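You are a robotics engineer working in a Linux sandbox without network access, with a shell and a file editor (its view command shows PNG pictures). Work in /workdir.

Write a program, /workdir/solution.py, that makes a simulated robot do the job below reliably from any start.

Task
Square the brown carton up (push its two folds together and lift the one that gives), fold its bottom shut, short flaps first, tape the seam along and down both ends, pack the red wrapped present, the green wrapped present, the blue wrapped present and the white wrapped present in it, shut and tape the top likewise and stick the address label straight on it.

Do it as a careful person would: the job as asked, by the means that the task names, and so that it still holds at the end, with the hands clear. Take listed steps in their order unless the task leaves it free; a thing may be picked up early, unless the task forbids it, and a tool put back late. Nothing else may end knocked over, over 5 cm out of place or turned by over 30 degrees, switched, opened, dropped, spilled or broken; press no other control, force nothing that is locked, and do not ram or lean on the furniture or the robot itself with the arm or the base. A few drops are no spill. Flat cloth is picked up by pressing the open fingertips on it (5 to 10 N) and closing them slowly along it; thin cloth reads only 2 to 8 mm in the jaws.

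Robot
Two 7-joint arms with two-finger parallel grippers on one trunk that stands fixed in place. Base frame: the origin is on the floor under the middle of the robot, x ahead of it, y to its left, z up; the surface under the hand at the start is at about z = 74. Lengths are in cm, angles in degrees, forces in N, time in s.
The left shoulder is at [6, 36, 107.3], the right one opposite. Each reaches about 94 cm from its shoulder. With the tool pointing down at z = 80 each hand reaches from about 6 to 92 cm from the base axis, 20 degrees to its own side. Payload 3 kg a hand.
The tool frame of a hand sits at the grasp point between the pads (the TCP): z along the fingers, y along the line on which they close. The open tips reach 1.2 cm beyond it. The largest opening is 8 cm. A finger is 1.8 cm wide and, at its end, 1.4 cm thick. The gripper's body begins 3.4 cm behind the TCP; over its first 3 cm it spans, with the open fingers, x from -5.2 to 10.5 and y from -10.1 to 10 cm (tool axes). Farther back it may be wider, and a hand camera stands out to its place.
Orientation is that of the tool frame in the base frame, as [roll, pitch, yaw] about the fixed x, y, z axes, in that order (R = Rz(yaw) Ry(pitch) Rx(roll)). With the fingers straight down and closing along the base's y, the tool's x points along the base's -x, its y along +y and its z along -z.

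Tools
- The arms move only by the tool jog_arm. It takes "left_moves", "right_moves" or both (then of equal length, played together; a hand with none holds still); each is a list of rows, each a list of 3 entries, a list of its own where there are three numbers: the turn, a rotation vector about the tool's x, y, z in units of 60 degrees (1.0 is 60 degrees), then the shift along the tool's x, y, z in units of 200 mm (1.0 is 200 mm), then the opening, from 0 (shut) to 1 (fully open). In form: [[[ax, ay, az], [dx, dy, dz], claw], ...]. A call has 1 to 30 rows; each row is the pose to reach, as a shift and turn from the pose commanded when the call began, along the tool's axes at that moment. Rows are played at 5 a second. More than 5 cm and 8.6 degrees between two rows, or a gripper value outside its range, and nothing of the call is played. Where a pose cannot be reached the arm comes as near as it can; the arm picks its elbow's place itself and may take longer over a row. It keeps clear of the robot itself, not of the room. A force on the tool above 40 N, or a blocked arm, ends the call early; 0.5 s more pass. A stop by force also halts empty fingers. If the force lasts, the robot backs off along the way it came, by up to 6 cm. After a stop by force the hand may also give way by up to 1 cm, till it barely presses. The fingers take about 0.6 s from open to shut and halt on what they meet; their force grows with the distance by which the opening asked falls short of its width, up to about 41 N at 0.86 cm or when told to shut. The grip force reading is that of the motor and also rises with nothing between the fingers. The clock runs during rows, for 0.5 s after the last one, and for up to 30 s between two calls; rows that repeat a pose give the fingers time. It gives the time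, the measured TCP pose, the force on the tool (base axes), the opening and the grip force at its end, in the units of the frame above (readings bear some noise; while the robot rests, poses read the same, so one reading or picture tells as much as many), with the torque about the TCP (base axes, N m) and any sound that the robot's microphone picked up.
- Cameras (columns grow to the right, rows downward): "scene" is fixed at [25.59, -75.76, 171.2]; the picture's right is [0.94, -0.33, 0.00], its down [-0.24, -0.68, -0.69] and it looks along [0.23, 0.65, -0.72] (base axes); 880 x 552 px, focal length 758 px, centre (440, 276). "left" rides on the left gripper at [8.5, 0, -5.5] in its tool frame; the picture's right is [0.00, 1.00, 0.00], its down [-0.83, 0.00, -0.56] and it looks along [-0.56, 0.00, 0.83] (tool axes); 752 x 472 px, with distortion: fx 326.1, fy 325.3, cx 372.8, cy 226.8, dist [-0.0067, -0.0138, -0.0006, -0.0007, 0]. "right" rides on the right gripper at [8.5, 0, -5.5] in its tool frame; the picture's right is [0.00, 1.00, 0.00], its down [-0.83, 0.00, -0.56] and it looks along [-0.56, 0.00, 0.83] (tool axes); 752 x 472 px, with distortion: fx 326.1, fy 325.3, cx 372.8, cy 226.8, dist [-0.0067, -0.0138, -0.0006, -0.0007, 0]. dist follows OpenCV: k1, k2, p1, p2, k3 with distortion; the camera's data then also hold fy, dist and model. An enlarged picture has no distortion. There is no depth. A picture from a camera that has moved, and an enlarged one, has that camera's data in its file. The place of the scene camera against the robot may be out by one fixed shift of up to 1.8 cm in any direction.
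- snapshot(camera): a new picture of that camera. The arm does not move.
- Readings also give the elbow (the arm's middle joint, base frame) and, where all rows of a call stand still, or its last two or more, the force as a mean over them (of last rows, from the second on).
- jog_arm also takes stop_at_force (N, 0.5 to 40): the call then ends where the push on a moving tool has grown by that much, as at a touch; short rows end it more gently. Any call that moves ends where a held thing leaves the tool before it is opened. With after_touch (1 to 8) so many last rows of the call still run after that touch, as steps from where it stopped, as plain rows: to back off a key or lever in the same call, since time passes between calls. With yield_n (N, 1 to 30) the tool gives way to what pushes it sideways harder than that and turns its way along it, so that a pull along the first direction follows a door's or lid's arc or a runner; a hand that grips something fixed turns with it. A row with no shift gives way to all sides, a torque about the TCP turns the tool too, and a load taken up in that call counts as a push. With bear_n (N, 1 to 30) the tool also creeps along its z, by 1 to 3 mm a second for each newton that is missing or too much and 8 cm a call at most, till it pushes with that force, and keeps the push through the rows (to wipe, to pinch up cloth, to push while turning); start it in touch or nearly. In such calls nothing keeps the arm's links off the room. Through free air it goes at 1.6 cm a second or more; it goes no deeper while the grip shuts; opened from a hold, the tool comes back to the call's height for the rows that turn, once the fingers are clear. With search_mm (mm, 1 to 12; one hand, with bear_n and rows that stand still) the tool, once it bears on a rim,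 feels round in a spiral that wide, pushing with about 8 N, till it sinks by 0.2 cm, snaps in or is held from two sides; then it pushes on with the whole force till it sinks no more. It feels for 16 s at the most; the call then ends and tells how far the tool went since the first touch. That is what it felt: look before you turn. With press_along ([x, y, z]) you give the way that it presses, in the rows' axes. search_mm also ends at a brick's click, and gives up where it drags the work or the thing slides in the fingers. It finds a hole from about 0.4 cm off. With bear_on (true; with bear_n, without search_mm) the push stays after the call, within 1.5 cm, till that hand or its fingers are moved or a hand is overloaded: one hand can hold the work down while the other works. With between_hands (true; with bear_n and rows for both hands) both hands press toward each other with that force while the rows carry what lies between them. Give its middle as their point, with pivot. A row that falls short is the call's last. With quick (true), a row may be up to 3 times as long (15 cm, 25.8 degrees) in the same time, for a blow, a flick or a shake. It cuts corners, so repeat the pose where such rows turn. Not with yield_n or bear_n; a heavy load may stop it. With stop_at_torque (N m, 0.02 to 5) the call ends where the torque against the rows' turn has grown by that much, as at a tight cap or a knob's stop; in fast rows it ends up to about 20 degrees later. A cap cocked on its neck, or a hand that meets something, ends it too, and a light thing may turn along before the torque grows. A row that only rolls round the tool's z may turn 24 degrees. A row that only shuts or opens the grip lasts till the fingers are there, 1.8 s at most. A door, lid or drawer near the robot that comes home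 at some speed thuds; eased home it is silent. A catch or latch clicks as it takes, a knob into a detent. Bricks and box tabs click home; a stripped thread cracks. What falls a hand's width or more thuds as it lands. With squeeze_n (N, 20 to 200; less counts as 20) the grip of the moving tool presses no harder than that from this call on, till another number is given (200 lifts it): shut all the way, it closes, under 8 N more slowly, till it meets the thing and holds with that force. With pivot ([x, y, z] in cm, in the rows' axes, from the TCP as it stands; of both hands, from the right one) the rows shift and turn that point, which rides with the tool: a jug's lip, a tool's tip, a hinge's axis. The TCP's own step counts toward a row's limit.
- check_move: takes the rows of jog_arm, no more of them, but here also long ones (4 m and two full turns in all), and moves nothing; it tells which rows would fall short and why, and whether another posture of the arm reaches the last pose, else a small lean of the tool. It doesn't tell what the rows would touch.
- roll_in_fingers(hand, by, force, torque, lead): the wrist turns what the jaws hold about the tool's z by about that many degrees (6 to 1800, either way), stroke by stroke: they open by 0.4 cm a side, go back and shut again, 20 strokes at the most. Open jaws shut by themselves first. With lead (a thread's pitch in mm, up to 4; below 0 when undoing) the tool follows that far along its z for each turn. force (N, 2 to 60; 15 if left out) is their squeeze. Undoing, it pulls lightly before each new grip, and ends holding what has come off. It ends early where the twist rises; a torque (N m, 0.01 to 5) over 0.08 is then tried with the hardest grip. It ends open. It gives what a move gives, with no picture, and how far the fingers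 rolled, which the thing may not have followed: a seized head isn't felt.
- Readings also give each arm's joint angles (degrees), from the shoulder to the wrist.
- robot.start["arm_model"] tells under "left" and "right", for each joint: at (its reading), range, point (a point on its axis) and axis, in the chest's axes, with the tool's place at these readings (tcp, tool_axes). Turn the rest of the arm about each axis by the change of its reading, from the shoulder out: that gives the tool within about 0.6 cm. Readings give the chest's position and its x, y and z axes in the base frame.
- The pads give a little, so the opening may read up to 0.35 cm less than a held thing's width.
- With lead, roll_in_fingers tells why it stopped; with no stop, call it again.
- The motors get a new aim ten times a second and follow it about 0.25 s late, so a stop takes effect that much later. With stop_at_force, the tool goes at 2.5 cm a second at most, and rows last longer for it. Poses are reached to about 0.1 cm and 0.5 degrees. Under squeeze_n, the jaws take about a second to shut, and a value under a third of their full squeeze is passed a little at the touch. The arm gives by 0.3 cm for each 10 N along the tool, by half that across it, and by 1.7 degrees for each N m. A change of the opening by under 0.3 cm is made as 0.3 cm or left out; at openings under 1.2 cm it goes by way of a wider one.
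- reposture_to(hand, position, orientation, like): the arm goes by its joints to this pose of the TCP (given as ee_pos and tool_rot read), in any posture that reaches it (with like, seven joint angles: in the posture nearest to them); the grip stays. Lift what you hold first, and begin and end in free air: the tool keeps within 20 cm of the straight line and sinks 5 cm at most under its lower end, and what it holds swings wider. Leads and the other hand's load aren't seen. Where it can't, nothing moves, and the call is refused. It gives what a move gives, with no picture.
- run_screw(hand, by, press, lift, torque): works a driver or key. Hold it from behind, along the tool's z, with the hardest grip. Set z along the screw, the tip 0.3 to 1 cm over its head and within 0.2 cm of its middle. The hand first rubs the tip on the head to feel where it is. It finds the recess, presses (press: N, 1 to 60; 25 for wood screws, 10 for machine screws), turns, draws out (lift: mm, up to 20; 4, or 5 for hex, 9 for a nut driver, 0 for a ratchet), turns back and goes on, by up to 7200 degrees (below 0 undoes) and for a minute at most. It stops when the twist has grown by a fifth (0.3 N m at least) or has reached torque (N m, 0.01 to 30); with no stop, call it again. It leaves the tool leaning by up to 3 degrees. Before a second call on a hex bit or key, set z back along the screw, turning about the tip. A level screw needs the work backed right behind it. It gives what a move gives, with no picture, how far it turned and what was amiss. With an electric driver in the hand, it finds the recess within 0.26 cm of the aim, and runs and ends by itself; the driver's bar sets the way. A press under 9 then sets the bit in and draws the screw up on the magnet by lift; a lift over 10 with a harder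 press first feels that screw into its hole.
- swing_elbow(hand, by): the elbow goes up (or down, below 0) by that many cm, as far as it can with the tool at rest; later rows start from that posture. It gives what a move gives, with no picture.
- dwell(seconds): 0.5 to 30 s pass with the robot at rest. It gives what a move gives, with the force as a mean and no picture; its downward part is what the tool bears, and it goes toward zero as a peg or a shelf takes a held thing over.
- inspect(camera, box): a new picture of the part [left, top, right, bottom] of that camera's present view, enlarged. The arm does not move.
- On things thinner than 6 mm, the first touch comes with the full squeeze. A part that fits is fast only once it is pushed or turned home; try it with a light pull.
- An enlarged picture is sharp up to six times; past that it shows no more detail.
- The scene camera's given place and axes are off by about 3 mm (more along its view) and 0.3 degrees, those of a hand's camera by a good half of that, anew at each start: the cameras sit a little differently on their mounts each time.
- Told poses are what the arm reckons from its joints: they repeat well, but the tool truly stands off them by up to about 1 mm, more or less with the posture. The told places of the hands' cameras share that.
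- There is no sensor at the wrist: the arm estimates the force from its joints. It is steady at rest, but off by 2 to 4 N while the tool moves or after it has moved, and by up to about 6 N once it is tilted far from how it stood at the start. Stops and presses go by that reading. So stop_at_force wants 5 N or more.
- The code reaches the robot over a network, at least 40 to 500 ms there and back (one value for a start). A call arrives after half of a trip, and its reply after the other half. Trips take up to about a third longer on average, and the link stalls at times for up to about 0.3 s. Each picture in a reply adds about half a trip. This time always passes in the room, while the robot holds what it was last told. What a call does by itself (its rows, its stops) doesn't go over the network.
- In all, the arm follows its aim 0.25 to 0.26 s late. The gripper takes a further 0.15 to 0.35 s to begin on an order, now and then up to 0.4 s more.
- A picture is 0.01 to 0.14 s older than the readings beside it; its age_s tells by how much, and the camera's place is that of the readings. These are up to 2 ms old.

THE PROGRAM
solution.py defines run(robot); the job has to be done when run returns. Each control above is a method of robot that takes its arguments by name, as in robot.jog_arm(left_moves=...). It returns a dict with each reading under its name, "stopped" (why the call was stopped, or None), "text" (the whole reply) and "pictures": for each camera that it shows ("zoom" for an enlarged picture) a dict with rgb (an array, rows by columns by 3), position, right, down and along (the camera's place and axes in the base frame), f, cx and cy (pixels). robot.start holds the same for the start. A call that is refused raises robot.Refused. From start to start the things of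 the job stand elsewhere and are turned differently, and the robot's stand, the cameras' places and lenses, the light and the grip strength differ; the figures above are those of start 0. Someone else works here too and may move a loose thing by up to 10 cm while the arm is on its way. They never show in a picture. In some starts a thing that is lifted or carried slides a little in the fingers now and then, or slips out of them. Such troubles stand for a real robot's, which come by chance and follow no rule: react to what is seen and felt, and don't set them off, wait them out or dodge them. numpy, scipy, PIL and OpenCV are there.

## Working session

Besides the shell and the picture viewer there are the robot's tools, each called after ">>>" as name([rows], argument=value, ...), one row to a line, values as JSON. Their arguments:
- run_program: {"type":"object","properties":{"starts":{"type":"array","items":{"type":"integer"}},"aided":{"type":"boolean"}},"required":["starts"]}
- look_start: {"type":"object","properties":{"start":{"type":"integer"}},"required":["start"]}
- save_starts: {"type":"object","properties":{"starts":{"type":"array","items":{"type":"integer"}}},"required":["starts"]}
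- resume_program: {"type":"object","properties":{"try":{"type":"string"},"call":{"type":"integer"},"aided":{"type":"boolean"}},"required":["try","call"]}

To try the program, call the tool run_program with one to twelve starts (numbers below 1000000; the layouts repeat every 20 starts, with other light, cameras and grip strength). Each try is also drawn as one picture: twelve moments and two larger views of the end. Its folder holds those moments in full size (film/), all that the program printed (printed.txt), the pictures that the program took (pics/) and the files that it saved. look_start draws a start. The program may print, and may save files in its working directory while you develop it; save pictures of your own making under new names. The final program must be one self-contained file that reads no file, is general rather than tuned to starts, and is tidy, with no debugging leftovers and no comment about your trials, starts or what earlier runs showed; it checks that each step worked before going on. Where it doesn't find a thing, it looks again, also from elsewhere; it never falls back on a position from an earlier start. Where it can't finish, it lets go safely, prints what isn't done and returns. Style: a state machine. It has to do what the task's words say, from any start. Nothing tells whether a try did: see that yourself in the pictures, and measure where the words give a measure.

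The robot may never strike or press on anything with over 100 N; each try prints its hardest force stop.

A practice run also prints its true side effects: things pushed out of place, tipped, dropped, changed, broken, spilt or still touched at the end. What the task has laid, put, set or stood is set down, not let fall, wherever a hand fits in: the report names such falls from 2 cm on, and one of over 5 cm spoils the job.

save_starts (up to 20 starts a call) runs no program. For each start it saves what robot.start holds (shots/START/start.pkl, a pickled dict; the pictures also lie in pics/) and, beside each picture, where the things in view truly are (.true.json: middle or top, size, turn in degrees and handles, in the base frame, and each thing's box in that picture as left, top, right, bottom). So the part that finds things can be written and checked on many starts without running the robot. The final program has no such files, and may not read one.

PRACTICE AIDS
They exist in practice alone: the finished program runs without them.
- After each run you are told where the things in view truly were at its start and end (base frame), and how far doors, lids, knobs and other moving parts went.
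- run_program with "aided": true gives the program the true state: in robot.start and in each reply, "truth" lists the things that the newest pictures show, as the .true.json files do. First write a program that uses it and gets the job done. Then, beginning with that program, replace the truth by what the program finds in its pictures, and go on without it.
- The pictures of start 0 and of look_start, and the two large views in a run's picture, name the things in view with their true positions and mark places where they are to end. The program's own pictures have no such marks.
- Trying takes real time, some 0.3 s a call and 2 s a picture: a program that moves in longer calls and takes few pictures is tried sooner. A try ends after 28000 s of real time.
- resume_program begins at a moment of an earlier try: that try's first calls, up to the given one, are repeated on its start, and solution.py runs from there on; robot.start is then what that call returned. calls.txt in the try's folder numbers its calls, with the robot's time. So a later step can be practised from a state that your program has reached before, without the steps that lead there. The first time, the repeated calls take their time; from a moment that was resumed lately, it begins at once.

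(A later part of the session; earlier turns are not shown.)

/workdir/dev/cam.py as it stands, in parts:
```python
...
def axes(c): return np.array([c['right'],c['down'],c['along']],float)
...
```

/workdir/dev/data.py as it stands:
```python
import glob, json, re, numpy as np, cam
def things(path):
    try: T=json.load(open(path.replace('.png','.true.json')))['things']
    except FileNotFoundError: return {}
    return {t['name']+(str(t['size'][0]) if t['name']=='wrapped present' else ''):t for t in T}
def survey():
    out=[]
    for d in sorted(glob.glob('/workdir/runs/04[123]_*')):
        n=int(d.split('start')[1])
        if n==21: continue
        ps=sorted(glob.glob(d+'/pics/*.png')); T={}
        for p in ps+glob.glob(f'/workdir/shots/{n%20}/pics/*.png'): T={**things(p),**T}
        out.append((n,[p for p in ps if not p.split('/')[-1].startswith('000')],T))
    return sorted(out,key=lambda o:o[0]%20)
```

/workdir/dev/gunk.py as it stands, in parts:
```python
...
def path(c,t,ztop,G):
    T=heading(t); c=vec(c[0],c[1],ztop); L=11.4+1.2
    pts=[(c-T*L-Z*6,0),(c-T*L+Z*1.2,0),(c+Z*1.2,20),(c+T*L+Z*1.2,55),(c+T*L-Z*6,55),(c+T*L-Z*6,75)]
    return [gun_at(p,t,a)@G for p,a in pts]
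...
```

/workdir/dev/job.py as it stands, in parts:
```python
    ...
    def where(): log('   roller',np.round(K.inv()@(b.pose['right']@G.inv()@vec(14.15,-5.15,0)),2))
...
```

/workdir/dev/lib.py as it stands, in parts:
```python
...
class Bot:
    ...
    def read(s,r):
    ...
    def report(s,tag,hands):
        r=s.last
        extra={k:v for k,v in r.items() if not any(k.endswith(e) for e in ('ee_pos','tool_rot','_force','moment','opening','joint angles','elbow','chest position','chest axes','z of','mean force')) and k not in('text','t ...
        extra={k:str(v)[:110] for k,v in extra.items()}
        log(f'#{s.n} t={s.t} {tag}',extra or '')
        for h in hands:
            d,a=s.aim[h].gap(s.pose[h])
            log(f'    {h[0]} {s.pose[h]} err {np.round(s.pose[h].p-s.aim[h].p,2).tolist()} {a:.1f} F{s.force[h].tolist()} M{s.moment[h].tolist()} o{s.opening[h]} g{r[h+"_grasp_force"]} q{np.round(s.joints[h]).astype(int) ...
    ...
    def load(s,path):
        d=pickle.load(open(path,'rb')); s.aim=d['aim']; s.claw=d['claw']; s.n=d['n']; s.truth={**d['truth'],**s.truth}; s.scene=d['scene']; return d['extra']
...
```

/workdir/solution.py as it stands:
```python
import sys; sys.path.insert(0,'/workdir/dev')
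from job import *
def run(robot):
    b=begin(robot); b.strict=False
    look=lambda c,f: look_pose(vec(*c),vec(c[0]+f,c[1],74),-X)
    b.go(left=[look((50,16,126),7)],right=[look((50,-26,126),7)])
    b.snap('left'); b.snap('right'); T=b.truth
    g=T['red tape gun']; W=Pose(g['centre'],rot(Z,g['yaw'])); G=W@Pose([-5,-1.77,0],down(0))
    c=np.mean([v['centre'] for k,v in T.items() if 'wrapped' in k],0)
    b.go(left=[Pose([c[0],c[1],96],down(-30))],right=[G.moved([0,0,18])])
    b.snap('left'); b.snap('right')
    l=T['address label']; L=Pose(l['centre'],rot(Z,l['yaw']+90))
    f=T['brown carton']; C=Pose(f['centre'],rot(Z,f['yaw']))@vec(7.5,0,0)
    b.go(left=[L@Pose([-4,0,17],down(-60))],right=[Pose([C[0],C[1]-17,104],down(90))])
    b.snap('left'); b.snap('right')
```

```bash
mkdir -p /workdir/src && cd /workdir && cat > src/p1_geom.py <<'E'
"""Square, tape, pack and label a carton with two arms. Units: cm, degrees, N."""
import cv2
import numpy as np
from scipy.spatial.transform import Rotation

LEFT, RIGHT = HANDS = ('left', 'right')
X, Y, Z = np.eye(3)
TABLE = 74.0


# ---------------------------------------------------------------- geometry

def vec(*values):
    return np.array(values, float)


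def unit(v):
    return np.asarray(v, float) / np.linalg.norm(v)


def sin(angle):
    return np.sin(np.radians(angle))


def cos(angle):
    return np.cos(np.radians(angle))


def wrap(angle, period=360):
    return (angle + period / 2) % period - period / 2


def heading(angle):
    return vec(cos(angle), sin(angle), 0)


def bearing(v):
    return np.degrees(np.arctan2(v[1], v[0]))


def rot(axis, angle):
    x, y, z = unit(axis)
    cross = np.array([[0, -z, y], [z, 0, -x], [-y, x, 0]])
    return np.eye(3) + sin(angle) * cross + (1 - cos(angle)) * cross @ cross


def rotvec(R):
    return np.degrees(Rotation.from_matrix(R).as_rotvec())


def down(yaw=0):
    """Fingers straight down, the hand camera looking along the heading yaw."""
    return np.column_stack([-heading(yaw), heading(yaw + 90), -Z])


class Pose:
    """A rigid frame; `pose @ other` composes frames or maps points."""

    def __init__(self, p, R=np.eye(3)):
        self.p, self.R = np.array(p, float), R

    def __matmul__(self, other):
        if isinstance(other, Pose):
            return Pose(self.p + self.R @ other.p, self.R @ other.R)
        return np.asarray(other, float) @ self.R.T + self.p

    @property
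    def yaw(self):
        return bearing(self.R[:, 0])

    def inv(self):
        return Pose(-self.R.T @ self.p, self.R.T)

    def moved(self, shift):
        return Pose(self.p + shift, self.R)

    def up(self, rise):
        return self.moved(Z * rise)

    def at_height(self, z):
        return self.up(z - self.p[2])

    def toward(self, other, share):
        turn = Rotation.from_rotvec(np.radians(share * rotvec(self.R.T @ other.R)))
        return Pose(self.p + share * (other.p - self.p), self.R @ turn.as_matrix())

    def gap(self, other):
        return np.linalg.norm(self.p - other.p), np.linalg.norm(rotvec(self.R.T @ other.R))


def level(x, y, yaw, z=TABLE):
    return Pose([x, y, z], rot(Z, yaw))


def box(xs, ys, zs):
    return np.array([(x, y, z) for x in xs for y in ys for z in zs], float)


def drum(x, y, radius, zs):
    return np.array([(x + radius * cos(a), y + radius * sin(a), z) for z in zs for a in range(0, 360, 15)])


def climb(score, start, steps, rounds=4):
    """Pattern search for the highest score, halving the steps after each round."""
    best, steps = np.array(start, float), np.array(steps, float)
    top = score(best)
    for _ in range(rounds):
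        moves = [sign * step for step in np.diag(steps) if step.any() for sign in (1, -1)]
        for _ in range(25):
            before = top
            for move in moves:
                value = score(best + move)
                if value > top:
                    best, top = best + move, value
            if top == before:
                break
        steps /= 2
    return best, top
E
cat > src/p2_vision.py <<'E'


# ---------------------------------------------------------------- pictures

MAP_RES = 2
MAP_X, MAP_Y = np.arange(10, 115, 1 / MAP_RES), np.arange(-85, 75, 1 / MAP_RES)


def ramp(value, zero, width):
    return np.clip((value - zero) / width, -1, 1)


class View:
    """An undistorted picture as log-colour features; `warm` and `green` are 0 on the table."""

    def __init__(self, picture, blockers=()):
        self.position = np.array(picture['position'], float)
        self.axes = np.array([picture[k] for k in ('right', 'down', 'along')], float)
        self.focal = vec(picture['f'], picture.get('fy', picture['f']))
        self.centre = vec(picture['cx'], picture['cy'])
        matrix = np.vstack([np.c_[np.diag(self.focal), self.centre], Z])
        dist = np.array(picture.get('dist', np.zeros(5)), float)
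        rgb = cv2.undistort(np.asarray(picture['rgb'], np.float32) + 6, matrix, dist)
        self.shape = rgb.shape[:2]
        self.seen = cv2.erode((rgb.min(-1) > 5.9).astype(np.uint8), np.ones((5, 5))) > 0
        self.seen &= ~self.cover(blockers)
        r, g, b = np.log(np.maximum(cv2.GaussianBlur(rgb, (0, 0), 0.8), 6)).transpose(2, 0, 1)
        self.warm, self.green, self.light = r - b, g - (r + b) / 2, (r + g + b) / 3

    def table_colour(self):
        """The table is the coolest large area in front of the robot."""
        region = self.seen & self.cover([box((40, 70), (-50, 40), (TABLE,))])
        region &= abs(self.warm - np.percentile(self.warm[region], 20)) < 0.1
        return np.median(self.warm[region]), np.median(self.green[region])

    def balance(self, table_colour):
        self.warm -= table_colour[0]
        self.green -= table_colour[1]

    def project(self, points):
        local = (np.asarray(points, float) - self.position) @ self.axes.T
        return local[..., :2] / np.maximum(local[..., 2:], 1.0) * self.focal + self.centre

    def cover(self, solids, shrink=1):
        """Mask of the pixels that these convex solids fill."""
        mask = np.zeros((self.shape[0] // shrink, self.shape[1] // shrink), np.uint8)
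        for solid in solids:
            if ((solid - self.position) @ self.axes[2]).max() > 1:
                corners = np.clip((self.project(solid) + 0.5) / shrink - 0.5, -3000, 3000)
                cv2.fillConvexPoly(mask, cv2.convexHull(np.int32(corners * 8)), 1, shift=3)
        return mask > 0

    def pixels_per_cm(self, point):
        return self.focal[0] / np.linalg.norm(point - self.position)

    def outline(self, solids):
        """Samples of the silhouette: two vertex numbers, the share between them, the outward normal."""
        samples, first = [], 0
        for solid in solids:
            uv = self.project(solid)
            hull = cv2.convexHull(np.float32(uv), returnPoints=False).ravel()
            for a, b in zip(hull, np.roll(hull, -1)):
                length = np.linalg.norm(uv[b] - uv[a])
                if 2 < length < 3000:
                    normal = (uv[b] - uv[a])[::-1] * (1, -1) / length
                    count = int(length // 5) + 1
                    samples += [(first + a, first + b, (k + 0.5) / count, *normal) for k in range(count)]
            first += len(solid)
        samples = np.array(samples).reshape(-1, 5)
        uv, normals = self.outline_pixels(samples, solids), samples[:, 3:]
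        free = np.float32(self.seen & ~self.cover(solids))
        keep = (sample(free, uv + 2.5 * normals) > 0.9) & (sample(np.float32(self.seen), uv - 2.5 * normals) > 0.9)
        return samples[keep]

    def outline_pixels(self, samples, solids):
        uv = self.project(np.concatenate(solids))
        a, b, share = samples[:, 0].astype(int), samples[:, 1].astype(int), samples[:, 2:3]
        return uv[a] * (1 - share) + uv[b] * share


def sample(image, uv):
    grid = np.float32(uv).reshape(len(uv), -1, 2)
    if not len(grid):
        return np.zeros(uv.shape[:-1])
    return cv2.remap(np.float32(image), grid, None, cv2.INTER_LINEAR).reshape(uv.shape[:-1])


def plan_view(views, evidence, z):
    """The views' mean evidence on the level plane at height z, 0 where none sees it."""
    grid = np.stack(np.meshgrid(MAP_X, MAP_Y, [z], indexing='ij'), -1)[:, :, 0]
    total, weight = 0, 0
    for view in views:
        uv = view.project(grid)
        total = total + sample(evidence(view) * view.seen, uv)
        weight = weight + sample(view.seen, uv)
    return np.float32(total / np.maximum(weight, 1))


def spot(plan, patches, yaws):
    """Best (x, y, yaw) and score for a pattern of (weight, polygon) patches on a plan view."""
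    reach = int(MAP_RES * max(np.hypot(*polygon[:, :2].T).max() for _, polygon in patches)) + 1
    padded = cv2.copyMakeBorder(plan, reach, reach, reach, reach, cv2.BORDER_CONSTANT, value=0)
    best = (None, -np.inf)
    for yaw in yaws:
        pattern = np.zeros((2 * reach + 1,) * 2, np.float32)
        for weight, polygon in patches:
            corners = (polygon @ rot(Z, yaw).T)[:, 1::-1] * MAP_RES + reach
            cv2.fillConvexPoly(pattern, cv2.convexHull(np.int32(corners * 8)), weight, shift=3)
        _, score, _, (j, i) = cv2.minMaxLoc(cv2.matchTemplate(padded, pattern / abs(pattern).sum(), cv2.TM_CCORR))
        if score > best[1]:
            best = (vec(MAP_X[i], MAP_Y[j], yaw), score)
    return best


def fit(views, evidence, model, start, spread, rough=True):
    """Fit model(params) -> convex solids to the evidence (+1 on the thing, -1 beside it).

    Returns the parameters and the share of the silhouette that lies on an edge of the evidence.
    """
    start, spread = np.array(start, float), np.array(spread, float)
    maps = [np.float32(evidence(view) * view.seen) for view in views]
    params, free = start.copy(), np.flatnonzero(spread)
    if rough:
        small = [cv2.resize(m, (m.shape[1] // 2, m.shape[0] // 2), interpolation=cv2.INTER_AREA) for m in maps]

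        def overlap(p):
            solids = model(p)
            area = sum(m[view.cover(solids, 2)].sum() for view, m in zip(views, small))
            return area - 5 * np.sum(((p - start)[free] / spread[free]) ** 2)
        params, _ = climb(overlap, start, spread)
    for reach in (8, 6, 4, 3, 3):
        solids = model(params)
        nudged = [model(params + 0.01 * np.diag(spread)[i]) for i in free]
        slopes, offsets, total = [], [], 0
        for view, image in zip(views, maps):
            samples = view.outline(solids)
            uv, normals = view.outline_pixels(samples, solids), samples[:, 3:]
            offset, found = edge_offsets(image, uv, normals, reach)
            moves = [((view.outline_pixels(samples, other) - uv) * normals).sum(1) / 0.01 for other in nudged]
            slopes.append(np.transpose(moves)[found])
            offsets.append(offset[found])
            total += len(samples)
        slopes, offsets = np.concatenate(slopes), np.concatenate(offsets)
        step, pull = np.zeros(len(free)), (start - params)[free] / spread[free]
        for width in (reach, reach / 2, reach / 3):
            weights = 0.1 / (1 + ((offsets - slopes @ step) / width) ** 2) ** 2
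            step = np.linalg.solve(slopes.T * weights @ slopes + np.eye(len(free)), slopes.T * weights @ offsets + pull)
        params[free] += step * spread[free]
    return params, np.sum(abs(offsets - slopes @ step) < 2) / max(total, 20)


def edge_offsets(image, uv, normals, reach):
    """How far along each normal the evidence drops, and whether it does so within reach."""
    along = np.arange(-reach - 3, reach + 3.1, 0.5)
    profile = sample(image, uv[:, None] + along[:, None] * normals[:, None])
    sums = np.cumsum(np.c_[np.zeros(len(uv)), profile], 1)
    middles = np.arange(6, len(along) - 6)
    drop = (sums[:, middles] - sums[:, middles - 6] - sums[:, middles + 7] + sums[:, middles + 1]) / 6
    best = np.argmax(drop - 0.02 * abs(along[middles]), 1)
    near = np.clip(drop - 0.7 * drop[np.arange(len(uv)), best][:, None], 0, None)
    near *= abs(middles - middles[best][:, None]) <= 3
    return near @ along[middles] / np.maximum(near.sum(1), 1e-6), drop.max(1, initial=0) > 0.9
E
cat > tools/build.sh <<'E'
#!/bin/bash
cd /workdir; cat src/p[0-9]*.py > dev/main.py
E
chmod +x tools/build.sh; tools/build.sh
cat >> dev/data.py <<'E'
GUN={20:(58.5,-38.0,10),41:(55.8,-45.9,26),22:(60.8,-35.4,10),23:(69.9,-32.0,-6),25:(60.9,-42.9,13),26:(57.2,-46.2,25),28:(47.6,-45.4,9),30:(63.5,-43.0,10),31:(55.4,-42.8,5),33:(54.6,-33.0,29),34:(59.6,-40.8,-9),35:(50.7,-34.9,6),37:(42.6,-40.3,12),38:(53.5,-38.0,10)}
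E
cat > /tmp/c.py <<'E'
import sys; sys.path.insert(0,'/workdir/dev')
from data import *; from main import *
import matplotlib; matplotlib.use('Agg'); import matplotlib.pyplot as plt
S=survey(); pts={}
for n,ps,T in S:
    V=[View(cam.load(p)) for p in ps]; tc=[V[0].table_colour(),V[1].table_colour()]
    print(n,np.round([v.table_colour()[0] for v in V[0::2]],2),np.round([v.table_colour()[0] for v in V[1::2]],2))
    for i,v in enumerate(V): v.balance(tc[i%2])
    if len(V)<6: continue
    def add(name,v,solid):
        m=v.cover([solid]); f=np.c_[v.warm[m],v.green[m],v.light[m]]; pts.setdefault(name,[]).append(f[np.random.permutation(len(f))[:300]])
    for k,t in T.items():
        if 'wrapped' in k or k in('label feeder','address label'):
            h=np.array(t['size'])/2-0.4; add(k,V[2 if 'wrapped' in k else 4],Pose(t['centre'],rot(Z,t['yaw']))@box((-h[0],h[0]),(-h[1],h[1]),(-h[2],h[2])))
    if n in GUN:
        G=level(*GUN[n],76.9); add('roll',V[3],G@drum(3.6,.83,5,(-2,2))); add('handle',V[3],G@box((-14,-3),(-2.5,-1),(-1,1)))
fig,ax=plt.subplots(2,8,figsize=(20,7))
for i,(k,f) in enumerate(pts.items()):
    f=np.concatenate(f)
    for r,c in ((0,1),(1,2)):
        ax[r,i].plot(f[:,0],f[:,c],'.',ms=1); ax[r,i].set_xlim(-2.5,3); ax[r,i].set_ylim([(-1,1.2),(1.8,5.6)][r]); ax[r,i].grid()
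    ax[0,i].set_title(k)
plt.tight_layout(); plt.savefig('/workdir/view/m.png',dpi=90)
E
python3 /tmp/c.py
```

```text
Traceback (most recent call last):
  File "/tmp/c.py", line 3, in <module>
    import matplotlib; matplotlib.use('Agg'); import matplotlib.pyplot as plt
    ^^^^^^^^^^^^^^^^^
ModuleNotFoundError: No module named 'matplotlib'
```

```bash
cd /workdir && cat > dev/plot.py <<'E'
import numpy as np, cv2
def scatter(f,xl,yl,title,w=240,h=240):
    im=np.full((h,w,3),255,np.uint8)
    X=lambda x:((x-xl[0])/(xl[1]-xl[0])*w); Y=lambda y:((yl[1]-y)/(yl[1]-yl[0])*h)
    for x in np.arange(np.ceil(xl[0]*2)/2,xl[1],.5):
        cv2.line(im,(int(X(x)),0),(int(X(x)),h),(170,)*3 if x%1==0 else (225,)*3)
        if x%1==0: cv2.putText(im,'%d'%x,(int(X(x))+1,h-3),0,.35,(0,0,0))
    for y in np.arange(np.ceil(yl[0]*2)/2,yl[1],.5): cv2.line(im,(0,int(Y(y))),(w,int(Y(y))),(200,)*3); cv2.putText(im,'%.1f'%y,(1,int(Y(y))-1),0,.35,(0,0,0))
    im[np.clip(Y(f[:,1]),0,h-1).astype(int),np.clip(X(f[:,0]),0,w-1).astype(int)]=(200,0,0)
    cv2.putText(im,title,(30,12),0,.45,(0,0,200)); im[:,-1]=0; im[-1]=0; return im
E
python3 - <<'E'
s=open('/tmp/c.py').read()
s=s.replace("import matplotlib; matplotlib.use('Agg'); import matplotlib.pyplot as plt","from plot import *")
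s=s[:s.index('fig,ax')]+"""
F={k:np.concatenate(f) for k,f in pts.items()}
cv2.imwrite('/workdir/view/m.png',np.vstack([np.hstack([scatter(f[:,[0,c]],(-2.5,3),yl,k) for k,f in F.items()]) for c,yl in ((1,(-1,1.2)),(2,(1.8,5.6)))]))
"""
open('/tmp/c.py','w').write(s)
E
python3 /tmp/c.py
```

```text
20 [-0.13 -0.12 -0.12] [-0.1 -0.1 -0.1]
41 [-0.01 -0.   -0.01] [-0.05 -0.06 -0.05]
22 [-0.08 -0.05 -0.05] [-0.12 -0.1  -0.12]
23 [-0.09 -0.08 -0.09] [-0.13 -0.12 -0.13]
24 [0.17] [-0.02]
25 [-0.07 -0.06 -0.05] [-0.07 -0.07 -0.07]
26 [-0.04  0.01 -0.01] [-0.1  -0.05 -0.06]
27 [-0.07] [-0.02]
28 [-0.    0.01  0.07] [-0.03 -0.01 -0.02]
29 [-0.16] [-0.15]
30 [-0.11 -0.1  -0.1 ] [-0.09 -0.09 -0.09]
31 [-0.16 -0.16 -0.15] [-0.16 -0.16 -0.16]
32 [-0.22] [-0.24]
33 [-0.14 -0.12 -0.12] [-0.17 -0.16 -0.17]
34 [-0.06 -0.05 -0.05] [-0.14 -0.12 -0.14]
35 [-0.13 -0.13 -0.12] [-0.11 -0.1  -0.11]
36 [-0.01  0.02  0.01] [-0.11 -0.11 -0.11]
37 [-0.12 -0.12 -0.11] [-0.12 -0.11 -0.12]
38 [-0.21 -0.21 -0.21] [-0.18 -0.17 -0.18]
39 [-0.12] [-0.11]
```

View /workdir/view/m.png

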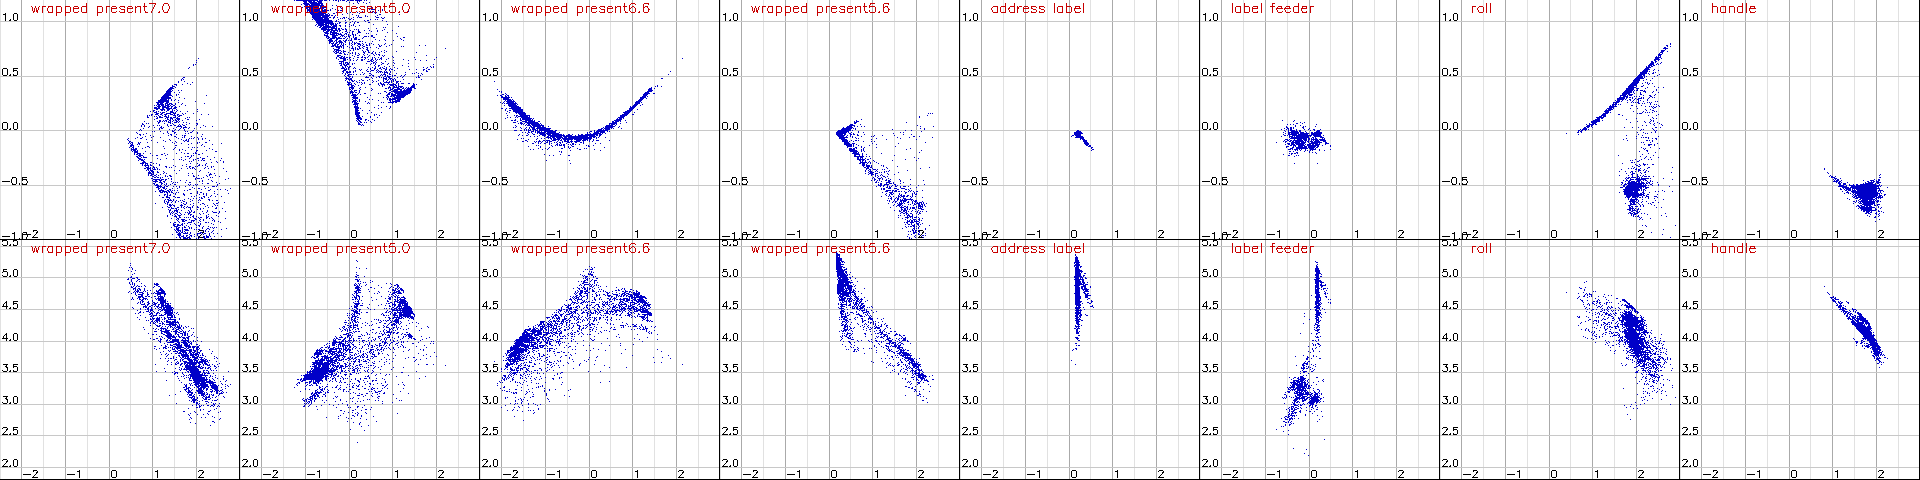

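```bash
cd /workdir && cat > /tmp/c.py <<'E'
import sys; sys.path.insert(0,'/workdir/dev')
from data import *; from main import *
S=survey(); out=[]
red=lambda v: ramp(-v.green,0.2,0.2)
for n,ps,T in S:
    if n not in GUN: continue
    V=[View(cam.load(p)) for p in ps]; tc=[V[0].table_colour(),V[1].table_colour()]
    for i,v in enumerate(V): v.balance(tc[i%2])
    G=level(*GUN[n],76.9)
    model=lambda p:[G@drum(p[0],p[1],p[2],(p[3],)),G@box(p[4:6],p[6:8],p[8:10])]
    p,q=fit([V[0],V[1],V[3]],red,model,[3.6,.83,3.8,2.4,-15.35,-2.5,-2.8,-.75,-1.6,1.6],[.5]*10)
    ora=lambda v: ramp(v.warm,1.1,0.3)
    p2,q2=fit([V[1],V[3]],ora,lambda p:[G@drum(p[0],p[1],p[2],p[3:5])],[3.6,.83,5.42,-2.4,2.4],[.5]*5)
    print(n,p.round(2),round(q,2),p2.round(2),round(q2,2)); out.append(np.r_[p,p2])
print(np.median(out,0).round(2),np.std(out,0).round(2))
v=V[3]; im=cv2.undistort(cam.load(ps[3])['rgb'],*cam.KD(cam.load(ps[3])))
for s in model(p): cv2.polylines(im,[cv2.convexHull(np.int32(v.project(s)))],True,(0,255,0))
cv2.imwrite('/workdir/view/m.png',cv2.resize(im[:400,250:520,::-1],None,fx=2,fy=2))
E
time python3 /tmp/c.py
```

```text
20 [  3.63   0.8    3.65   2.44 -15.31  -2.46  -2.95  -0.73  -1.5    1.61] 0.98 [ 3.61  0.81  5.35 -2.27  2.49] 0.52Traceback (most recent call last):
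  File "/tmp/c.py", line 11, in <module>
    p,q=fit([V[0],V[1],V[3]],red,model,[3.6,.83,3.8,2.4,-15.35,-2.5,-2.8,-.75,-1.6,1.6],[.5]*10)
        ~~~^^^^^^^^^^^^^^^^^^^^^^^^^^^^^^^^^^^^^^^^^^^^^^^^^^^^^^^^^^^^^^^^^^^^^^^^^^^^^^^^^^^^^
  File "/workdir/dev/main.py", line 256, in fit
    offset, found = edge_offsets(image, uv, normals, reach)
                    ~~~~~~~~~~~~^^^^^^^^^^^^^^^^^^^^^^^^^^^
  File "/workdir/dev/main.py", line 273, in edge_offsets
    profile = sample(image, uv[:, None] + along[:, None] * normals[:, None])
  File "/workdir/dev/main.py", line 200, in sample
    grid = np.float32(uv).reshape(len(uv), -1, 2)
ValueError: cannot reshape array of size 0 into shape (0,newaxis,2)

real	0m1.820s
user	0m1.559s
sys	0m0.168s
```

View /workdir/view/m.png

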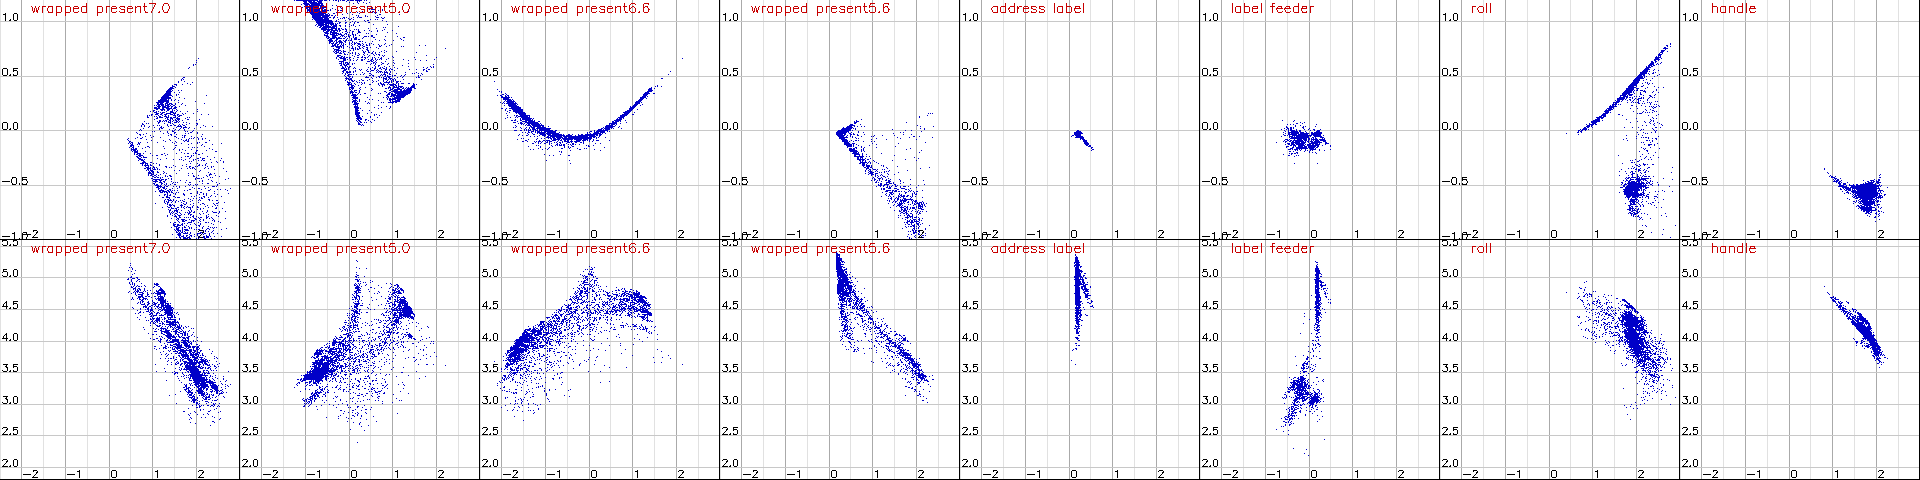

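```bash
cd /workdir && python3 - <<'E'
s=open('src/p2_vision.py').read()
s=s.replace("""    grid = np.float32(uv).reshape(len(uv), -1, 2)
    if not len(grid):
        return np.zeros(uv.shape[:-1])
""","""    if not len(uv):
        return np.zeros(uv.shape[:-1])
    grid = np.float32(uv).reshape(len(uv), -1, 2)
""")
open('src/p2_vision.py','w').write(s)
E
tools/build.sh; time python3 /tmp/c.py
```

```text
20 [  3.63   0.8    3.65   2.44 -15.31  -2.46  -2.95  -0.73  -1.5    1.61] 0.98 [ 3.61  0.81  5.35 -2.27  2.49] 0.52
41 [  3.55   0.93   3.61   2.56 -15.25  -2.43  -2.9   -0.69  -1.6    1.55] 0.97 [ 3.64  1.    5.32 -2.26  2.55] 0.56
22 [  3.54   0.89   3.58   2.41 -15.34  -2.52  -2.84  -0.66  -1.59   1.54] 0.9 [ 3.64  0.91  5.32 -2.32  2.33] 0.49
23 [  3.87   0.86   3.69   2.23 -15.07  -2.2   -3.08  -0.79  -1.62   0.94] 0.98 [ 3.74  0.88  5.4  -2.38  2.42] 0.46
25 [  3.35   0.84   3.58   2.69 -15.41  -2.51  -2.96  -0.77  -1.56   1.66] 0.96 [ 3.42  0.89  5.31 -2.26  2.57] 0.53
26 [  3.71   1.04   3.54   2.4  -15.09  -2.27  -2.74  -0.57  -1.52   1.35] 0.98 [ 3.77  1.07  5.25 -2.27  2.44] 0.58
28 [  3.73   0.82   3.59   2.44 -15.17  -2.27  -2.92  -0.73  -1.69   1.27] 0.97 [ 3.77  0.88  5.24 -2.33  2.43] 0.47
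30 [  3.53   0.9    3.54   2.34 -15.32  -2.35  -2.87  -0.69  -1.83   1.27] 0.98 [ 3.6   0.96  5.32 -2.42  2.19] 0.6
31 [  3.44   0.98   3.66   2.66 -15.38  -2.63  -2.76  -0.5   -1.41   1.77] 0.98 [ 3.58  0.95  5.33 -2.37  2.65] 0.5
33 [  3.63   0.76   3.66   2.25 -15.48  -2.49  -2.98  -0.76  -1.65   1.27] 0.93 [ 3.58  0.83  5.36 -2.3   2.35] 0.62
34 [  3.79   0.89   3.63   2.45 -15.15  -2.36  -2.93  -0.7   -1.36   1.67] 0.97 [ 3.8   0.91  5.34 -2.4   2.44] 0.58
35 [  3.79   0.82   3.66   2.49 -15.21  -2.29  -2.81  -0.61  -1.59   1.62] 0.85 [ 3.91  0.88  5.35 -2.34  2.4 ] 0.5
37 [  3.43   0.99   3.62   2.42 -15.43  -2.51  -2.81  -0.58  -1.72   1.39] 0.92 [ 3.35  1.01  5.28 -2.34  2.46] 0.51
38 [  3.56   0.92   3.66   2.61 -15.34  -2.29  -2.91  -0.62  -1.74   1.38] 0.94 [ 3.71  0.99  5.35 -2.29  2.43] 0.57
[  3.59   0.89   3.63   2.44 -15.31  -2.39  -2.9   -0.69  -1.6    1.46
   3.64   0.91   5.32  -2.33   2.43] [0.15 0.08 0.04 0.13 0.12 0.12 0.09 0.08 0.12 0.21 0.14 0.07 0.04 0.05
 0.11]Traceback (most recent call last):
  File "/tmp/c.py", line 16, in <module>
    v=V[3]; im=cv2.undistort(cam.load(ps[3])['rgb'],*cam.KD(cam.load(ps[3])))
                                      ~~^^^
IndexError: list index out of range

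real	0m7.848s
user	0m7.909s
sys	0m0.400s
```

```bash
cd /workdir && cat > src/p3_things.py <<'E'


# ---------------------------------------------------------------- the things: shapes, colours, finding them

PRESENTS = {'red': (7.0, 4.4, 3.4), 'green': (5.0, 5.0, 3.8), 'blue': (6.6, 4.0, 2.8), 'white': (5.6, 4.6, 3.2)}
BOARD = box((-9.5, 9.5), (-8.5, 8.5), (0, 0.8))
LABEL_Z = TABLE + 7.5
LABEL = box((-5.7, 5.7), (-3.8, 3.8), (0,))
FEEDER = box((-3.3, 8.5), (-6, 6), (-7.5, 0))
LEAFLET_LEAN = 20
GUN_Z = TABLE + 2.9
GUN_HUB = drum(3.6, 0.87, 3.63, (2.45,))
GUN_HANDLE = box((-15.3, -2.4), (-2.87, -0.69), (-1.55, 1.55))
GUN_ROLL = drum(3.6, 0.87, 5.4, (-2.9, 2.6))
GUN_NOSE = box((7.5, 15.4), (-6.4, -1.5), (-2.9, 2.6))
GUN_ROLLER = vec(14.15, -5.15, 0)
FLAT = box((-18.5, 18.5), (-12.45, 12.45), (0.2, 1.1))


def rectangle(x0, x1, y0, y1):
    return box((x0, x1), (y0, y1), (0,))


def filled(view, mask, point, gap):
    """Evidence from a colour mask with specks removed and gaps (ribbons, print) closed."""
    scale = view.pixels_per_cm(point)
    solid = np.uint8(cv2.GaussianBlur(np.float32(mask), (0, 0), 0.15 * gap * scale) > 0.5)
    size = 2 * int(gap * scale / 2) + 1
    solid = cv2.morphologyEx(solid, cv2.MORPH_CLOSE, cv2.getStructuringElement(cv2.MORPH_ELLIPSE, (size, size)))
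    return 2 * np.float32(solid) - 1


def shade(view):
    """Log brightness against the table's."""
    table = view.seen & (abs(view.warm) < 0.08) & (view.light > np.percentile(view.light, 25))
    return view.light - np.median(view.light[table if table.sum() > 500 else view.seen])


def cardboard(view):
    return ramp(view.warm, 0.5, 0.2)


def red_plastic(view):
    return ramp(-view.green, 0.2, 0.2)


def off_table(view):
    return np.maximum(ramp(abs(view.warm), 0.15, 0.06), ramp(-shade(view), 1.2, 0.2))


def wrapping(name, point):
    def evidence(view):
        if name == 'red':
            mask = (view.green < -0.2) & (view.warm > 0.6)
        elif name == 'green':
            mask = view.green - 0.35 * np.maximum(view.warm, 0) > 0.3
        elif name == 'blue':
            mask = (view.warm < -0.45) & (shade(view) > -1.3 + 0.8 * (view.warm + 0.6)) & (view.green < 0.5)
        else:
            mask = (view.warm > 0.1) & (view.warm < 0.5) & (abs(view.green) < 0.15) & (shade(view) > -1.1)
        return filled(view, mask, point, 1.6)
    return evidence


def near(plan, point, radius):
    """The plan view with everything beyond the radius counted as background."""
    inside = np.hypot(MAP_X[:, None] - point[0], MAP_Y[None] - point[1]) < radius
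    return np.where(inside, plan, np.float32(-1))


def without(plan, solids):
    """The plan view with these solids' footprints counted as background."""
    plan = plan.copy()
    for solid in solids:
        corners = (solid[:, 1::-1] - (MAP_Y[0], MAP_X[0])) * MAP_RES
        cv2.fillConvexPoly(plan, cv2.convexHull(np.int32(corners)), -1)
    return plan


def find_table(views):
    """x of the table's near edge and y of its right and left ends."""
    plan = cv2.blur(plan_view(views, off_table, TABLE), (9, 3))
    step = np.roll(plan, 2, 0) - np.roll(plan, -2, 0)
    edge = MAP_X[np.argmax(step[:, abs(MAP_Y) < 45].mean(1) * (MAP_X < 55))]
    band = plan[(MAP_X > edge + 3) & (MAP_X < edge + 35)].mean(0)
    ends = MAP_Y[band < -0.6]
    return edge, ends.min(), ends.max()


def find_leaflet(views, edge):
    """Frame at the middle of the leaflet's foot, x away from the robot."""
    plan = plan_view(views, lambda view: off_table(view) * (view.warm < 0.55) * (shade(view) > -1.2), TABLE)
    plan[(MAP_X < edge + 22) | (MAP_X > edge + 65)] = 0
    pattern = [(-1, rectangle(-3, 3, -25, 25)), (1, rectangle(0, 4, -21, 21))]
    place, score = spot(plan, pattern, range(-40, 41, 2))
    return level(*place) if score > 0.35 else None


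def find_flat_carton(views):
    """Frame at the flat carton's middle, x from the fold beside the short panel to the other fold."""
    pattern = [(-1, rectangle(-21, 21, -15, 15)), (1, FLAT)]
    place, score = spot(plan_view(views, cardboard, TABLE + 1), pattern, range(0, 180, 5))
    place, match = fit(views, cardboard, lambda p: [level(*p) @ FLAT], place, (1, 1, 3), rough=False)
    if score < 0.6 or match < 0.5:
        return None

    def slots(frame):
        points = frame @ box(np.arange(-4.2, -2.7, 0.1), np.r_[-11:-6:0.5, 6:11:0.5], (1.2,))
        depths = [np.ptp(sample(view.light, view.project(points)).reshape(15, -1), axis=0) for view in views]
        return np.median(depths, axis=1).sum()
    return max((level(place[0], place[1], place[2] + turn) for turn in (0, 180)), key=slots)


def gun_solids(frame):
    return [frame @ part for part in (GUN_HANDLE, GUN_ROLL, GUN_NOSE)]


def find_gun(views):
    """Frame of the tape gun on the table, x from its handle to its roller."""
    pattern = [(-0.5, drum(3.6, 0.87, 5.4, (0,))), (1, GUN_HUB), (1, GUN_HANDLE)]
    place, score = spot(plan_view(views, red_plastic, GUN_Z + 2), pattern, range(0, 360, 6))
    place, match = fit(views, red_plastic, lambda p: [level(*p, GUN_Z) @ part for part in (GUN_HUB, GUN_HANDLE)],
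                       place, (1, 1, 4))
    return level(*place, GUN_Z) if score > 0.4 and match > 0.6 else None


def find_label(views):
    """Frame of the label on its feeder, x from its free end into the feeder."""
    plan = plan_view(views, lambda view: ramp(shade(view), -1.0, 0.3), LABEL_Z)
    place, score = spot(plan, [(-1, FEEDER), (1, LABEL)], range(0, 360, 6))
    stuck = rectangle(-2, 5.7, -3.8, 3.8)
    place, match = fit(views, lambda view: filled(view, shade(view) > -0.9, vec(*place[:2], LABEL_Z), 0.8),
                       lambda p: [level(*p, LABEL_Z) @ stuck], place, (0.5, 0.5, 4), rough=False)
    return level(*place, LABEL_Z) if score > 0.55 and match > 0.5 else None


def find_board(views, taken):
    plan = without(plan_view(views, lambda view: ramp(abs(view.warm), 0.15, 0.06), TABLE + 0.8), taken)
    place, score = spot(plan, [(-1, rectangle(-11.5, 11.5, -10.5, 10.5)), (1, BOARD)], range(0, 180, 4))
    return level(*place) if score > 0.6 else None


def present_solid(size):
    return box((-size[0] / 2, size[0] / 2), (-size[1] / 2, size[1] / 2), (0, size[2]))


def find_present(views, name, board, taken):
    """Frame under the present's middle, x along its length."""
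    size = PRESENTS[name]
    evidence = wrapping(name, board.p)
    plan = without(near(plan_view(views, evidence, TABLE + 0.8 * size[2]), board.p, 28), taken)
    body = present_solid(size)
    place, score = spot(plan, [(-0.5, body + np.sign(body)), (1, body)], range(0, 180, 10))
    on_board = (abs(board.inv() @ vec(*place[:2], TABLE)) < BOARD.max(0))[:2].all()
    foot = TABLE + 0.8 * on_board
    place, match = fit(views, evidence, lambda p: [level(*p, foot) @ body], place, (1, 1, 10))
    return level(*place, foot) if score > 0.4 and match > 0.4 else None


def hand_solids(opening):
    """Convex pieces of a gripper in its tool frame: fingers, body, box, camera, wrist."""
    half = opening / 2
    finger = np.vstack([box((-0.9, 0.9), (half, half + 1.4), (1.2,)), box((-1, 1), (half, half + 2.9), (-3.4,))])
    return [finger, finger * (1, -1, 1), box((-1.9, 1.9), (-10.1, 10.1), (-10.5, -3.4)),
            box((-5.4, -1.9), (-3, 3), (-8.3, -4.3)), box((7.5, 10.9), (-1.6, 1.6), (-9, -5)),
            drum(0, 0, 4.4, (-29.5, -11))]
E
tools/build.sh; cat >> dev/data.py <<'E'
import main as M, cv2
def grow(s,m): c=s.mean(0); return s+m*np.sign(s-c)
CAMP=M.Pose([8.5,0,-5.5],np.column_stack([[0,1,0],[-0.8268,0,-0.5625],[-0.5625,0,0.8268]]))
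def view(path,opening=8):
    c=cam.load(path); T=M.Pose(c['position'],np.column_stack([c['right'],c['down'],c['along']]))@CAMP.inv()
    v=M.View(c,[T@grow(s,0.25) for s in M.hand_solids(opening)[:3]]); v.tool=T; v.path=path; return v
def draw(v,solids,col=(0,255,0),im=None):
    if im is None:
        c=cam.load(v.path); im=cv2.undistort(c['rgb'],*cam.KD(c))[...,::-1].copy(); im[~v.seen]//=2
    for s in solids: cv2.polylines(im,[cv2.convexHull(np.int32(np.clip(v.project(s),-3000,3000)*8))],True,col,1,cv2.LINE_AA,3)
    return im
def sheet(ims,cols,w,path='/workdir/view/m.png'):
    ims=[cv2.resize(i,(w,w*i.shape[0]//i.shape[1]),interpolation=cv2.INTER_AREA) for i in ims]
    ims+= [ims[0]*0]*(-len(ims)%cols)
    cv2.imwrite(path,np.vstack([np.hstack(ims[i:i+cols]) for i in range(0,len(ims),cols)]))
E
cat > /tmp/c.py <<'E'
import sys,time,pickle; sys.path.insert(0,'/workdir/dev')
from data import *; from main import *
S=survey(); ims=[]; W={}
def err(F,c,yaw,per=360):
    if F is None: return 'NONE'
    return '%.1f,%.1f,%.0f'%(F.p[0]-c[0],F.p[1]-c[1],wrap(F.yaw-yaw,per))
for n,ps,T in S:
    t0=time.time()
    V=[view(p) for p in ps]; tc=[V[0].table_colour(),V[1].table_colour()]
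    for i,v in enumerate(V): v.balance(tc[i%2])
    A=V[:2]; tab=find_table(A); leaf=find_leaflet(A,tab[0]); flat=find_flat_carton(A); gun=find_gun(A); lab=find_label(A)
    taken=[flat@FLAT,*gun_solids(gun),lab@box((-6.5,9),(-6.5,6.5),(0,)),leaf@rectangle(-.5,30,-25,25),rectangle(0,tab[0],-90,90),rectangle(0,120,tab[2],90)]
    board=find_board(A,taken)
    P={k:find_present(A[:1],k,board,taken) for k in PRESENTS}
    W[n%20]=dict(tab=tab,leaf=leaf,flat=flat,gun=gun,lab=lab,board=board,P=P)
    t=T.get('brown carton',dict(centre=[62.3,-3.4,0],yaw=-173)); c=level(*t['centre'][:2],t['yaw'])@vec(7.5,0,0)
    o=[n,tab,'flat',err(flat,c,t['yaw'])]
    if 'carton leaflet' in T: t=T['carton leaflet']; o+=['leaf',(leaf.inv()@vec(*t['centre']))[:2].round(1),round(leaf.yaw-t['yaw']-90)]
    if n in GUN: o+=['gun',err(gun,GUN[n],GUN[n][2]),err(find_gun([V[3]]),GUN[n],GUN[n][2])]
    t=T['address label']; o+=['lab',err(lab,t['centre'],t['yaw']+90)]
    if len(V)>2: o+=[err(find_label([V[4]]),t['centre'],t['yaw']+90)]
    if 'present board' in T: t=T['present board']; o+=['board',err(board,t['centre'],t['yaw'],180)]
    o+=['\n    ']
    for k,s in PRESENTS.items():
        t=T.get('wrapped present%.1f'%s[0])
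        if t:
            o+=[k,err(P[k],t['centre'],t['yaw'],90)]
            if len(V)>2: o+=[err(find_present([V[2]],k,board,taken),t['centre'],t['yaw'],90)]
    print(*o,'%.1fs'%(time.time()-t0))
    ims.append(draw(V[0],taken+[board@BOARD]+[F@present_solid(PRESENTS[k]) for k,F in P.items() if F]))
sheet(ims,4,470); pickle.dump(W,open('/workdir/dev/worlds.pkl','wb'))
E
python3 /tmp/c.py 2>&1 | sed 's/np.float64//g'
```

```text
20 ((34.0), (-66.0), (58.5)) flat 0.1,-0.2,-1 gun -0.0,-0.1,-0 0.0,-0.1,-0 lab 0.1,-0.1,-0 0.3,0.2,0 board 0.2,0.3,0 
     red -0.0,0.3,-0 0.0,0.1,-1 green -0.1,0.3,-2 0.1,0.0,1 blue 0.0,0.4,4 0.2,0.3,-1 white -0.7,0.0,-4 0.0,0.1,-0 1.8s
41 ((29.5), (-70.5), (53.5)) flat 0.0,0.2,-0 gun -0.0,-0.0,0 0.0,0.1,0 lab 0.1,-0.1,2 0.3,0.2,0 board -0.1,0.0,0 
     red 0.0,0.1,-1 0.1,0.1,-1 green 0.0,0.2,2 -0.0,0.2,-1 blue 0.1,0.2,0 NONE white -0.1,0.2,1 -0.0,0.1,0 1.6s
22 ((34.5), (-65.5), (57.5)) flat -0.0,-0.1,-0 gun -0.2,0.1,0 -0.1,0.0,-0 lab -0.4,-0.3,0 -0.1,0.2,-0 
     red -0.2,-0.2,-0 -0.0,-0.1,0 green -0.0,-0.3,4 -0.0,-0.1,0 blue -0.2,-0.3,-5 NONE white -0.2,-0.2,0 0.2,-0.1,-1 1.6s
Traceback (most recent call last):
  File "/tmp/c.py", line 12, in <module>
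    taken=[flat@FLAT,*gun_solids(gun),lab@box((-6.5,9),(-6.5,6.5),(0,)),leaf@rectangle(-.5,30,-25,25),rectangle(0,tab[0],-90,90),rectangle(0,120,tab[2],90)]
                                      ~~~^~~~~~~~~~~~~~~~~~~~~~~~~~~~~~
ValueError: matmul: Input operand 0 does not have enough dimensions (has 0, gufunc core with signature (n?,k),(k,m?)->(n?,m?) requires 1)
```

View /workdir/view/m.png

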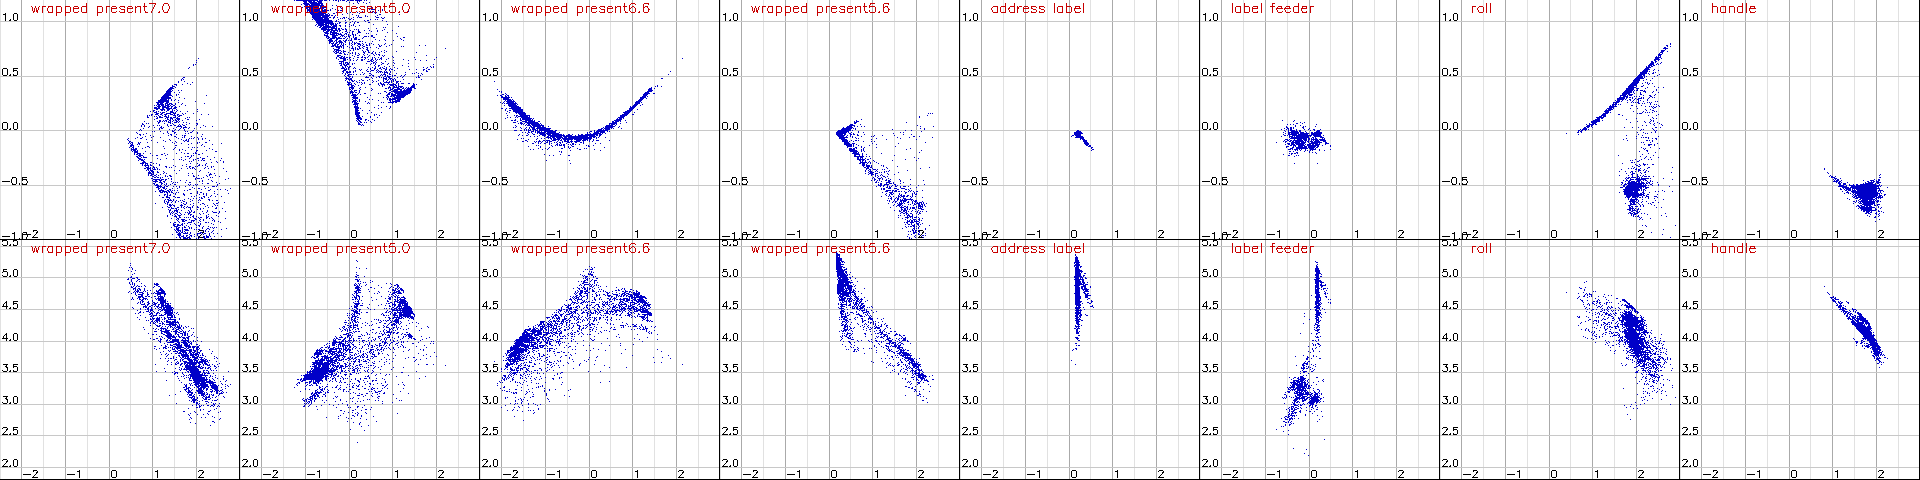

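```bash
cd /workdir && cat >> dev/data.py <<'E'
Q=[]
def spy():
    s0,f0=M.spot,M.fit
    def s(*a,**k): r=s0(*a,**k); Q.append('s%.2f'%r[1]); return r
    def f(*a,**k): r=f0(*a,**k); Q.append('m%.2f'%r[1]); return r
    M.spot,M.fit=s,f
def q(): r='['+' '.join(Q)+']'; Q.clear(); return r
def views(ps):
    V=[view(p) for p in ps]; tc=[V[0].table_colour(),V[1].table_colour()]
    for i,v in enumerate(V): v.balance(tc[i%2])
    return V
def gray(e): return cv2.cvtColor(np.uint8(np.clip(e*127+127,0,255)),cv2.COLOR_GRAY2BGR)
E
cat > /tmp/d.py <<'E'
import sys; sys.path.insert(0,'/workdir/dev')
from data import *; from main import *
spy(); ims=[]
for n,ps,T in survey():
    if n not in (41,23,38): continue
    V=views(ps); print(n,find_label(V[:2]),q(),find_label(V[:1]),q(),find_label([V[4]]),q())
    c=vec(*T['wrapped present6.6']['centre'])
    ims+=[draw(V[2],[]),gray(wrapping('blue',c)(V[2])),gray(wrapping('white',c)(V[2])),gray(ramp(shade(V[0]),-1,.3))]
sheet(ims,4,470)
E
python3 /tmp/d.py
```

```text
41 <main.Pose object at 0x7fbb91dbf290> [s0.81 m0.58] None [s0.80 m0.50] <main.Pose object at 0x7fbb7867e090> [s0.80 m0.51]
23 None [s0.71 m0.46] <main.Pose object at 0x7fbb78362c90> [s0.75 m0.69] <main.Pose object at 0x7fbb78362db0> [s0.80 m0.73]
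38 <main.Pose object at 0x7fbb7867e030> [s0.82 m0.56] None [s0.81 m0.50] <main.Pose object at 0x7fbb7867e810> [s0.79 m0.51]
```

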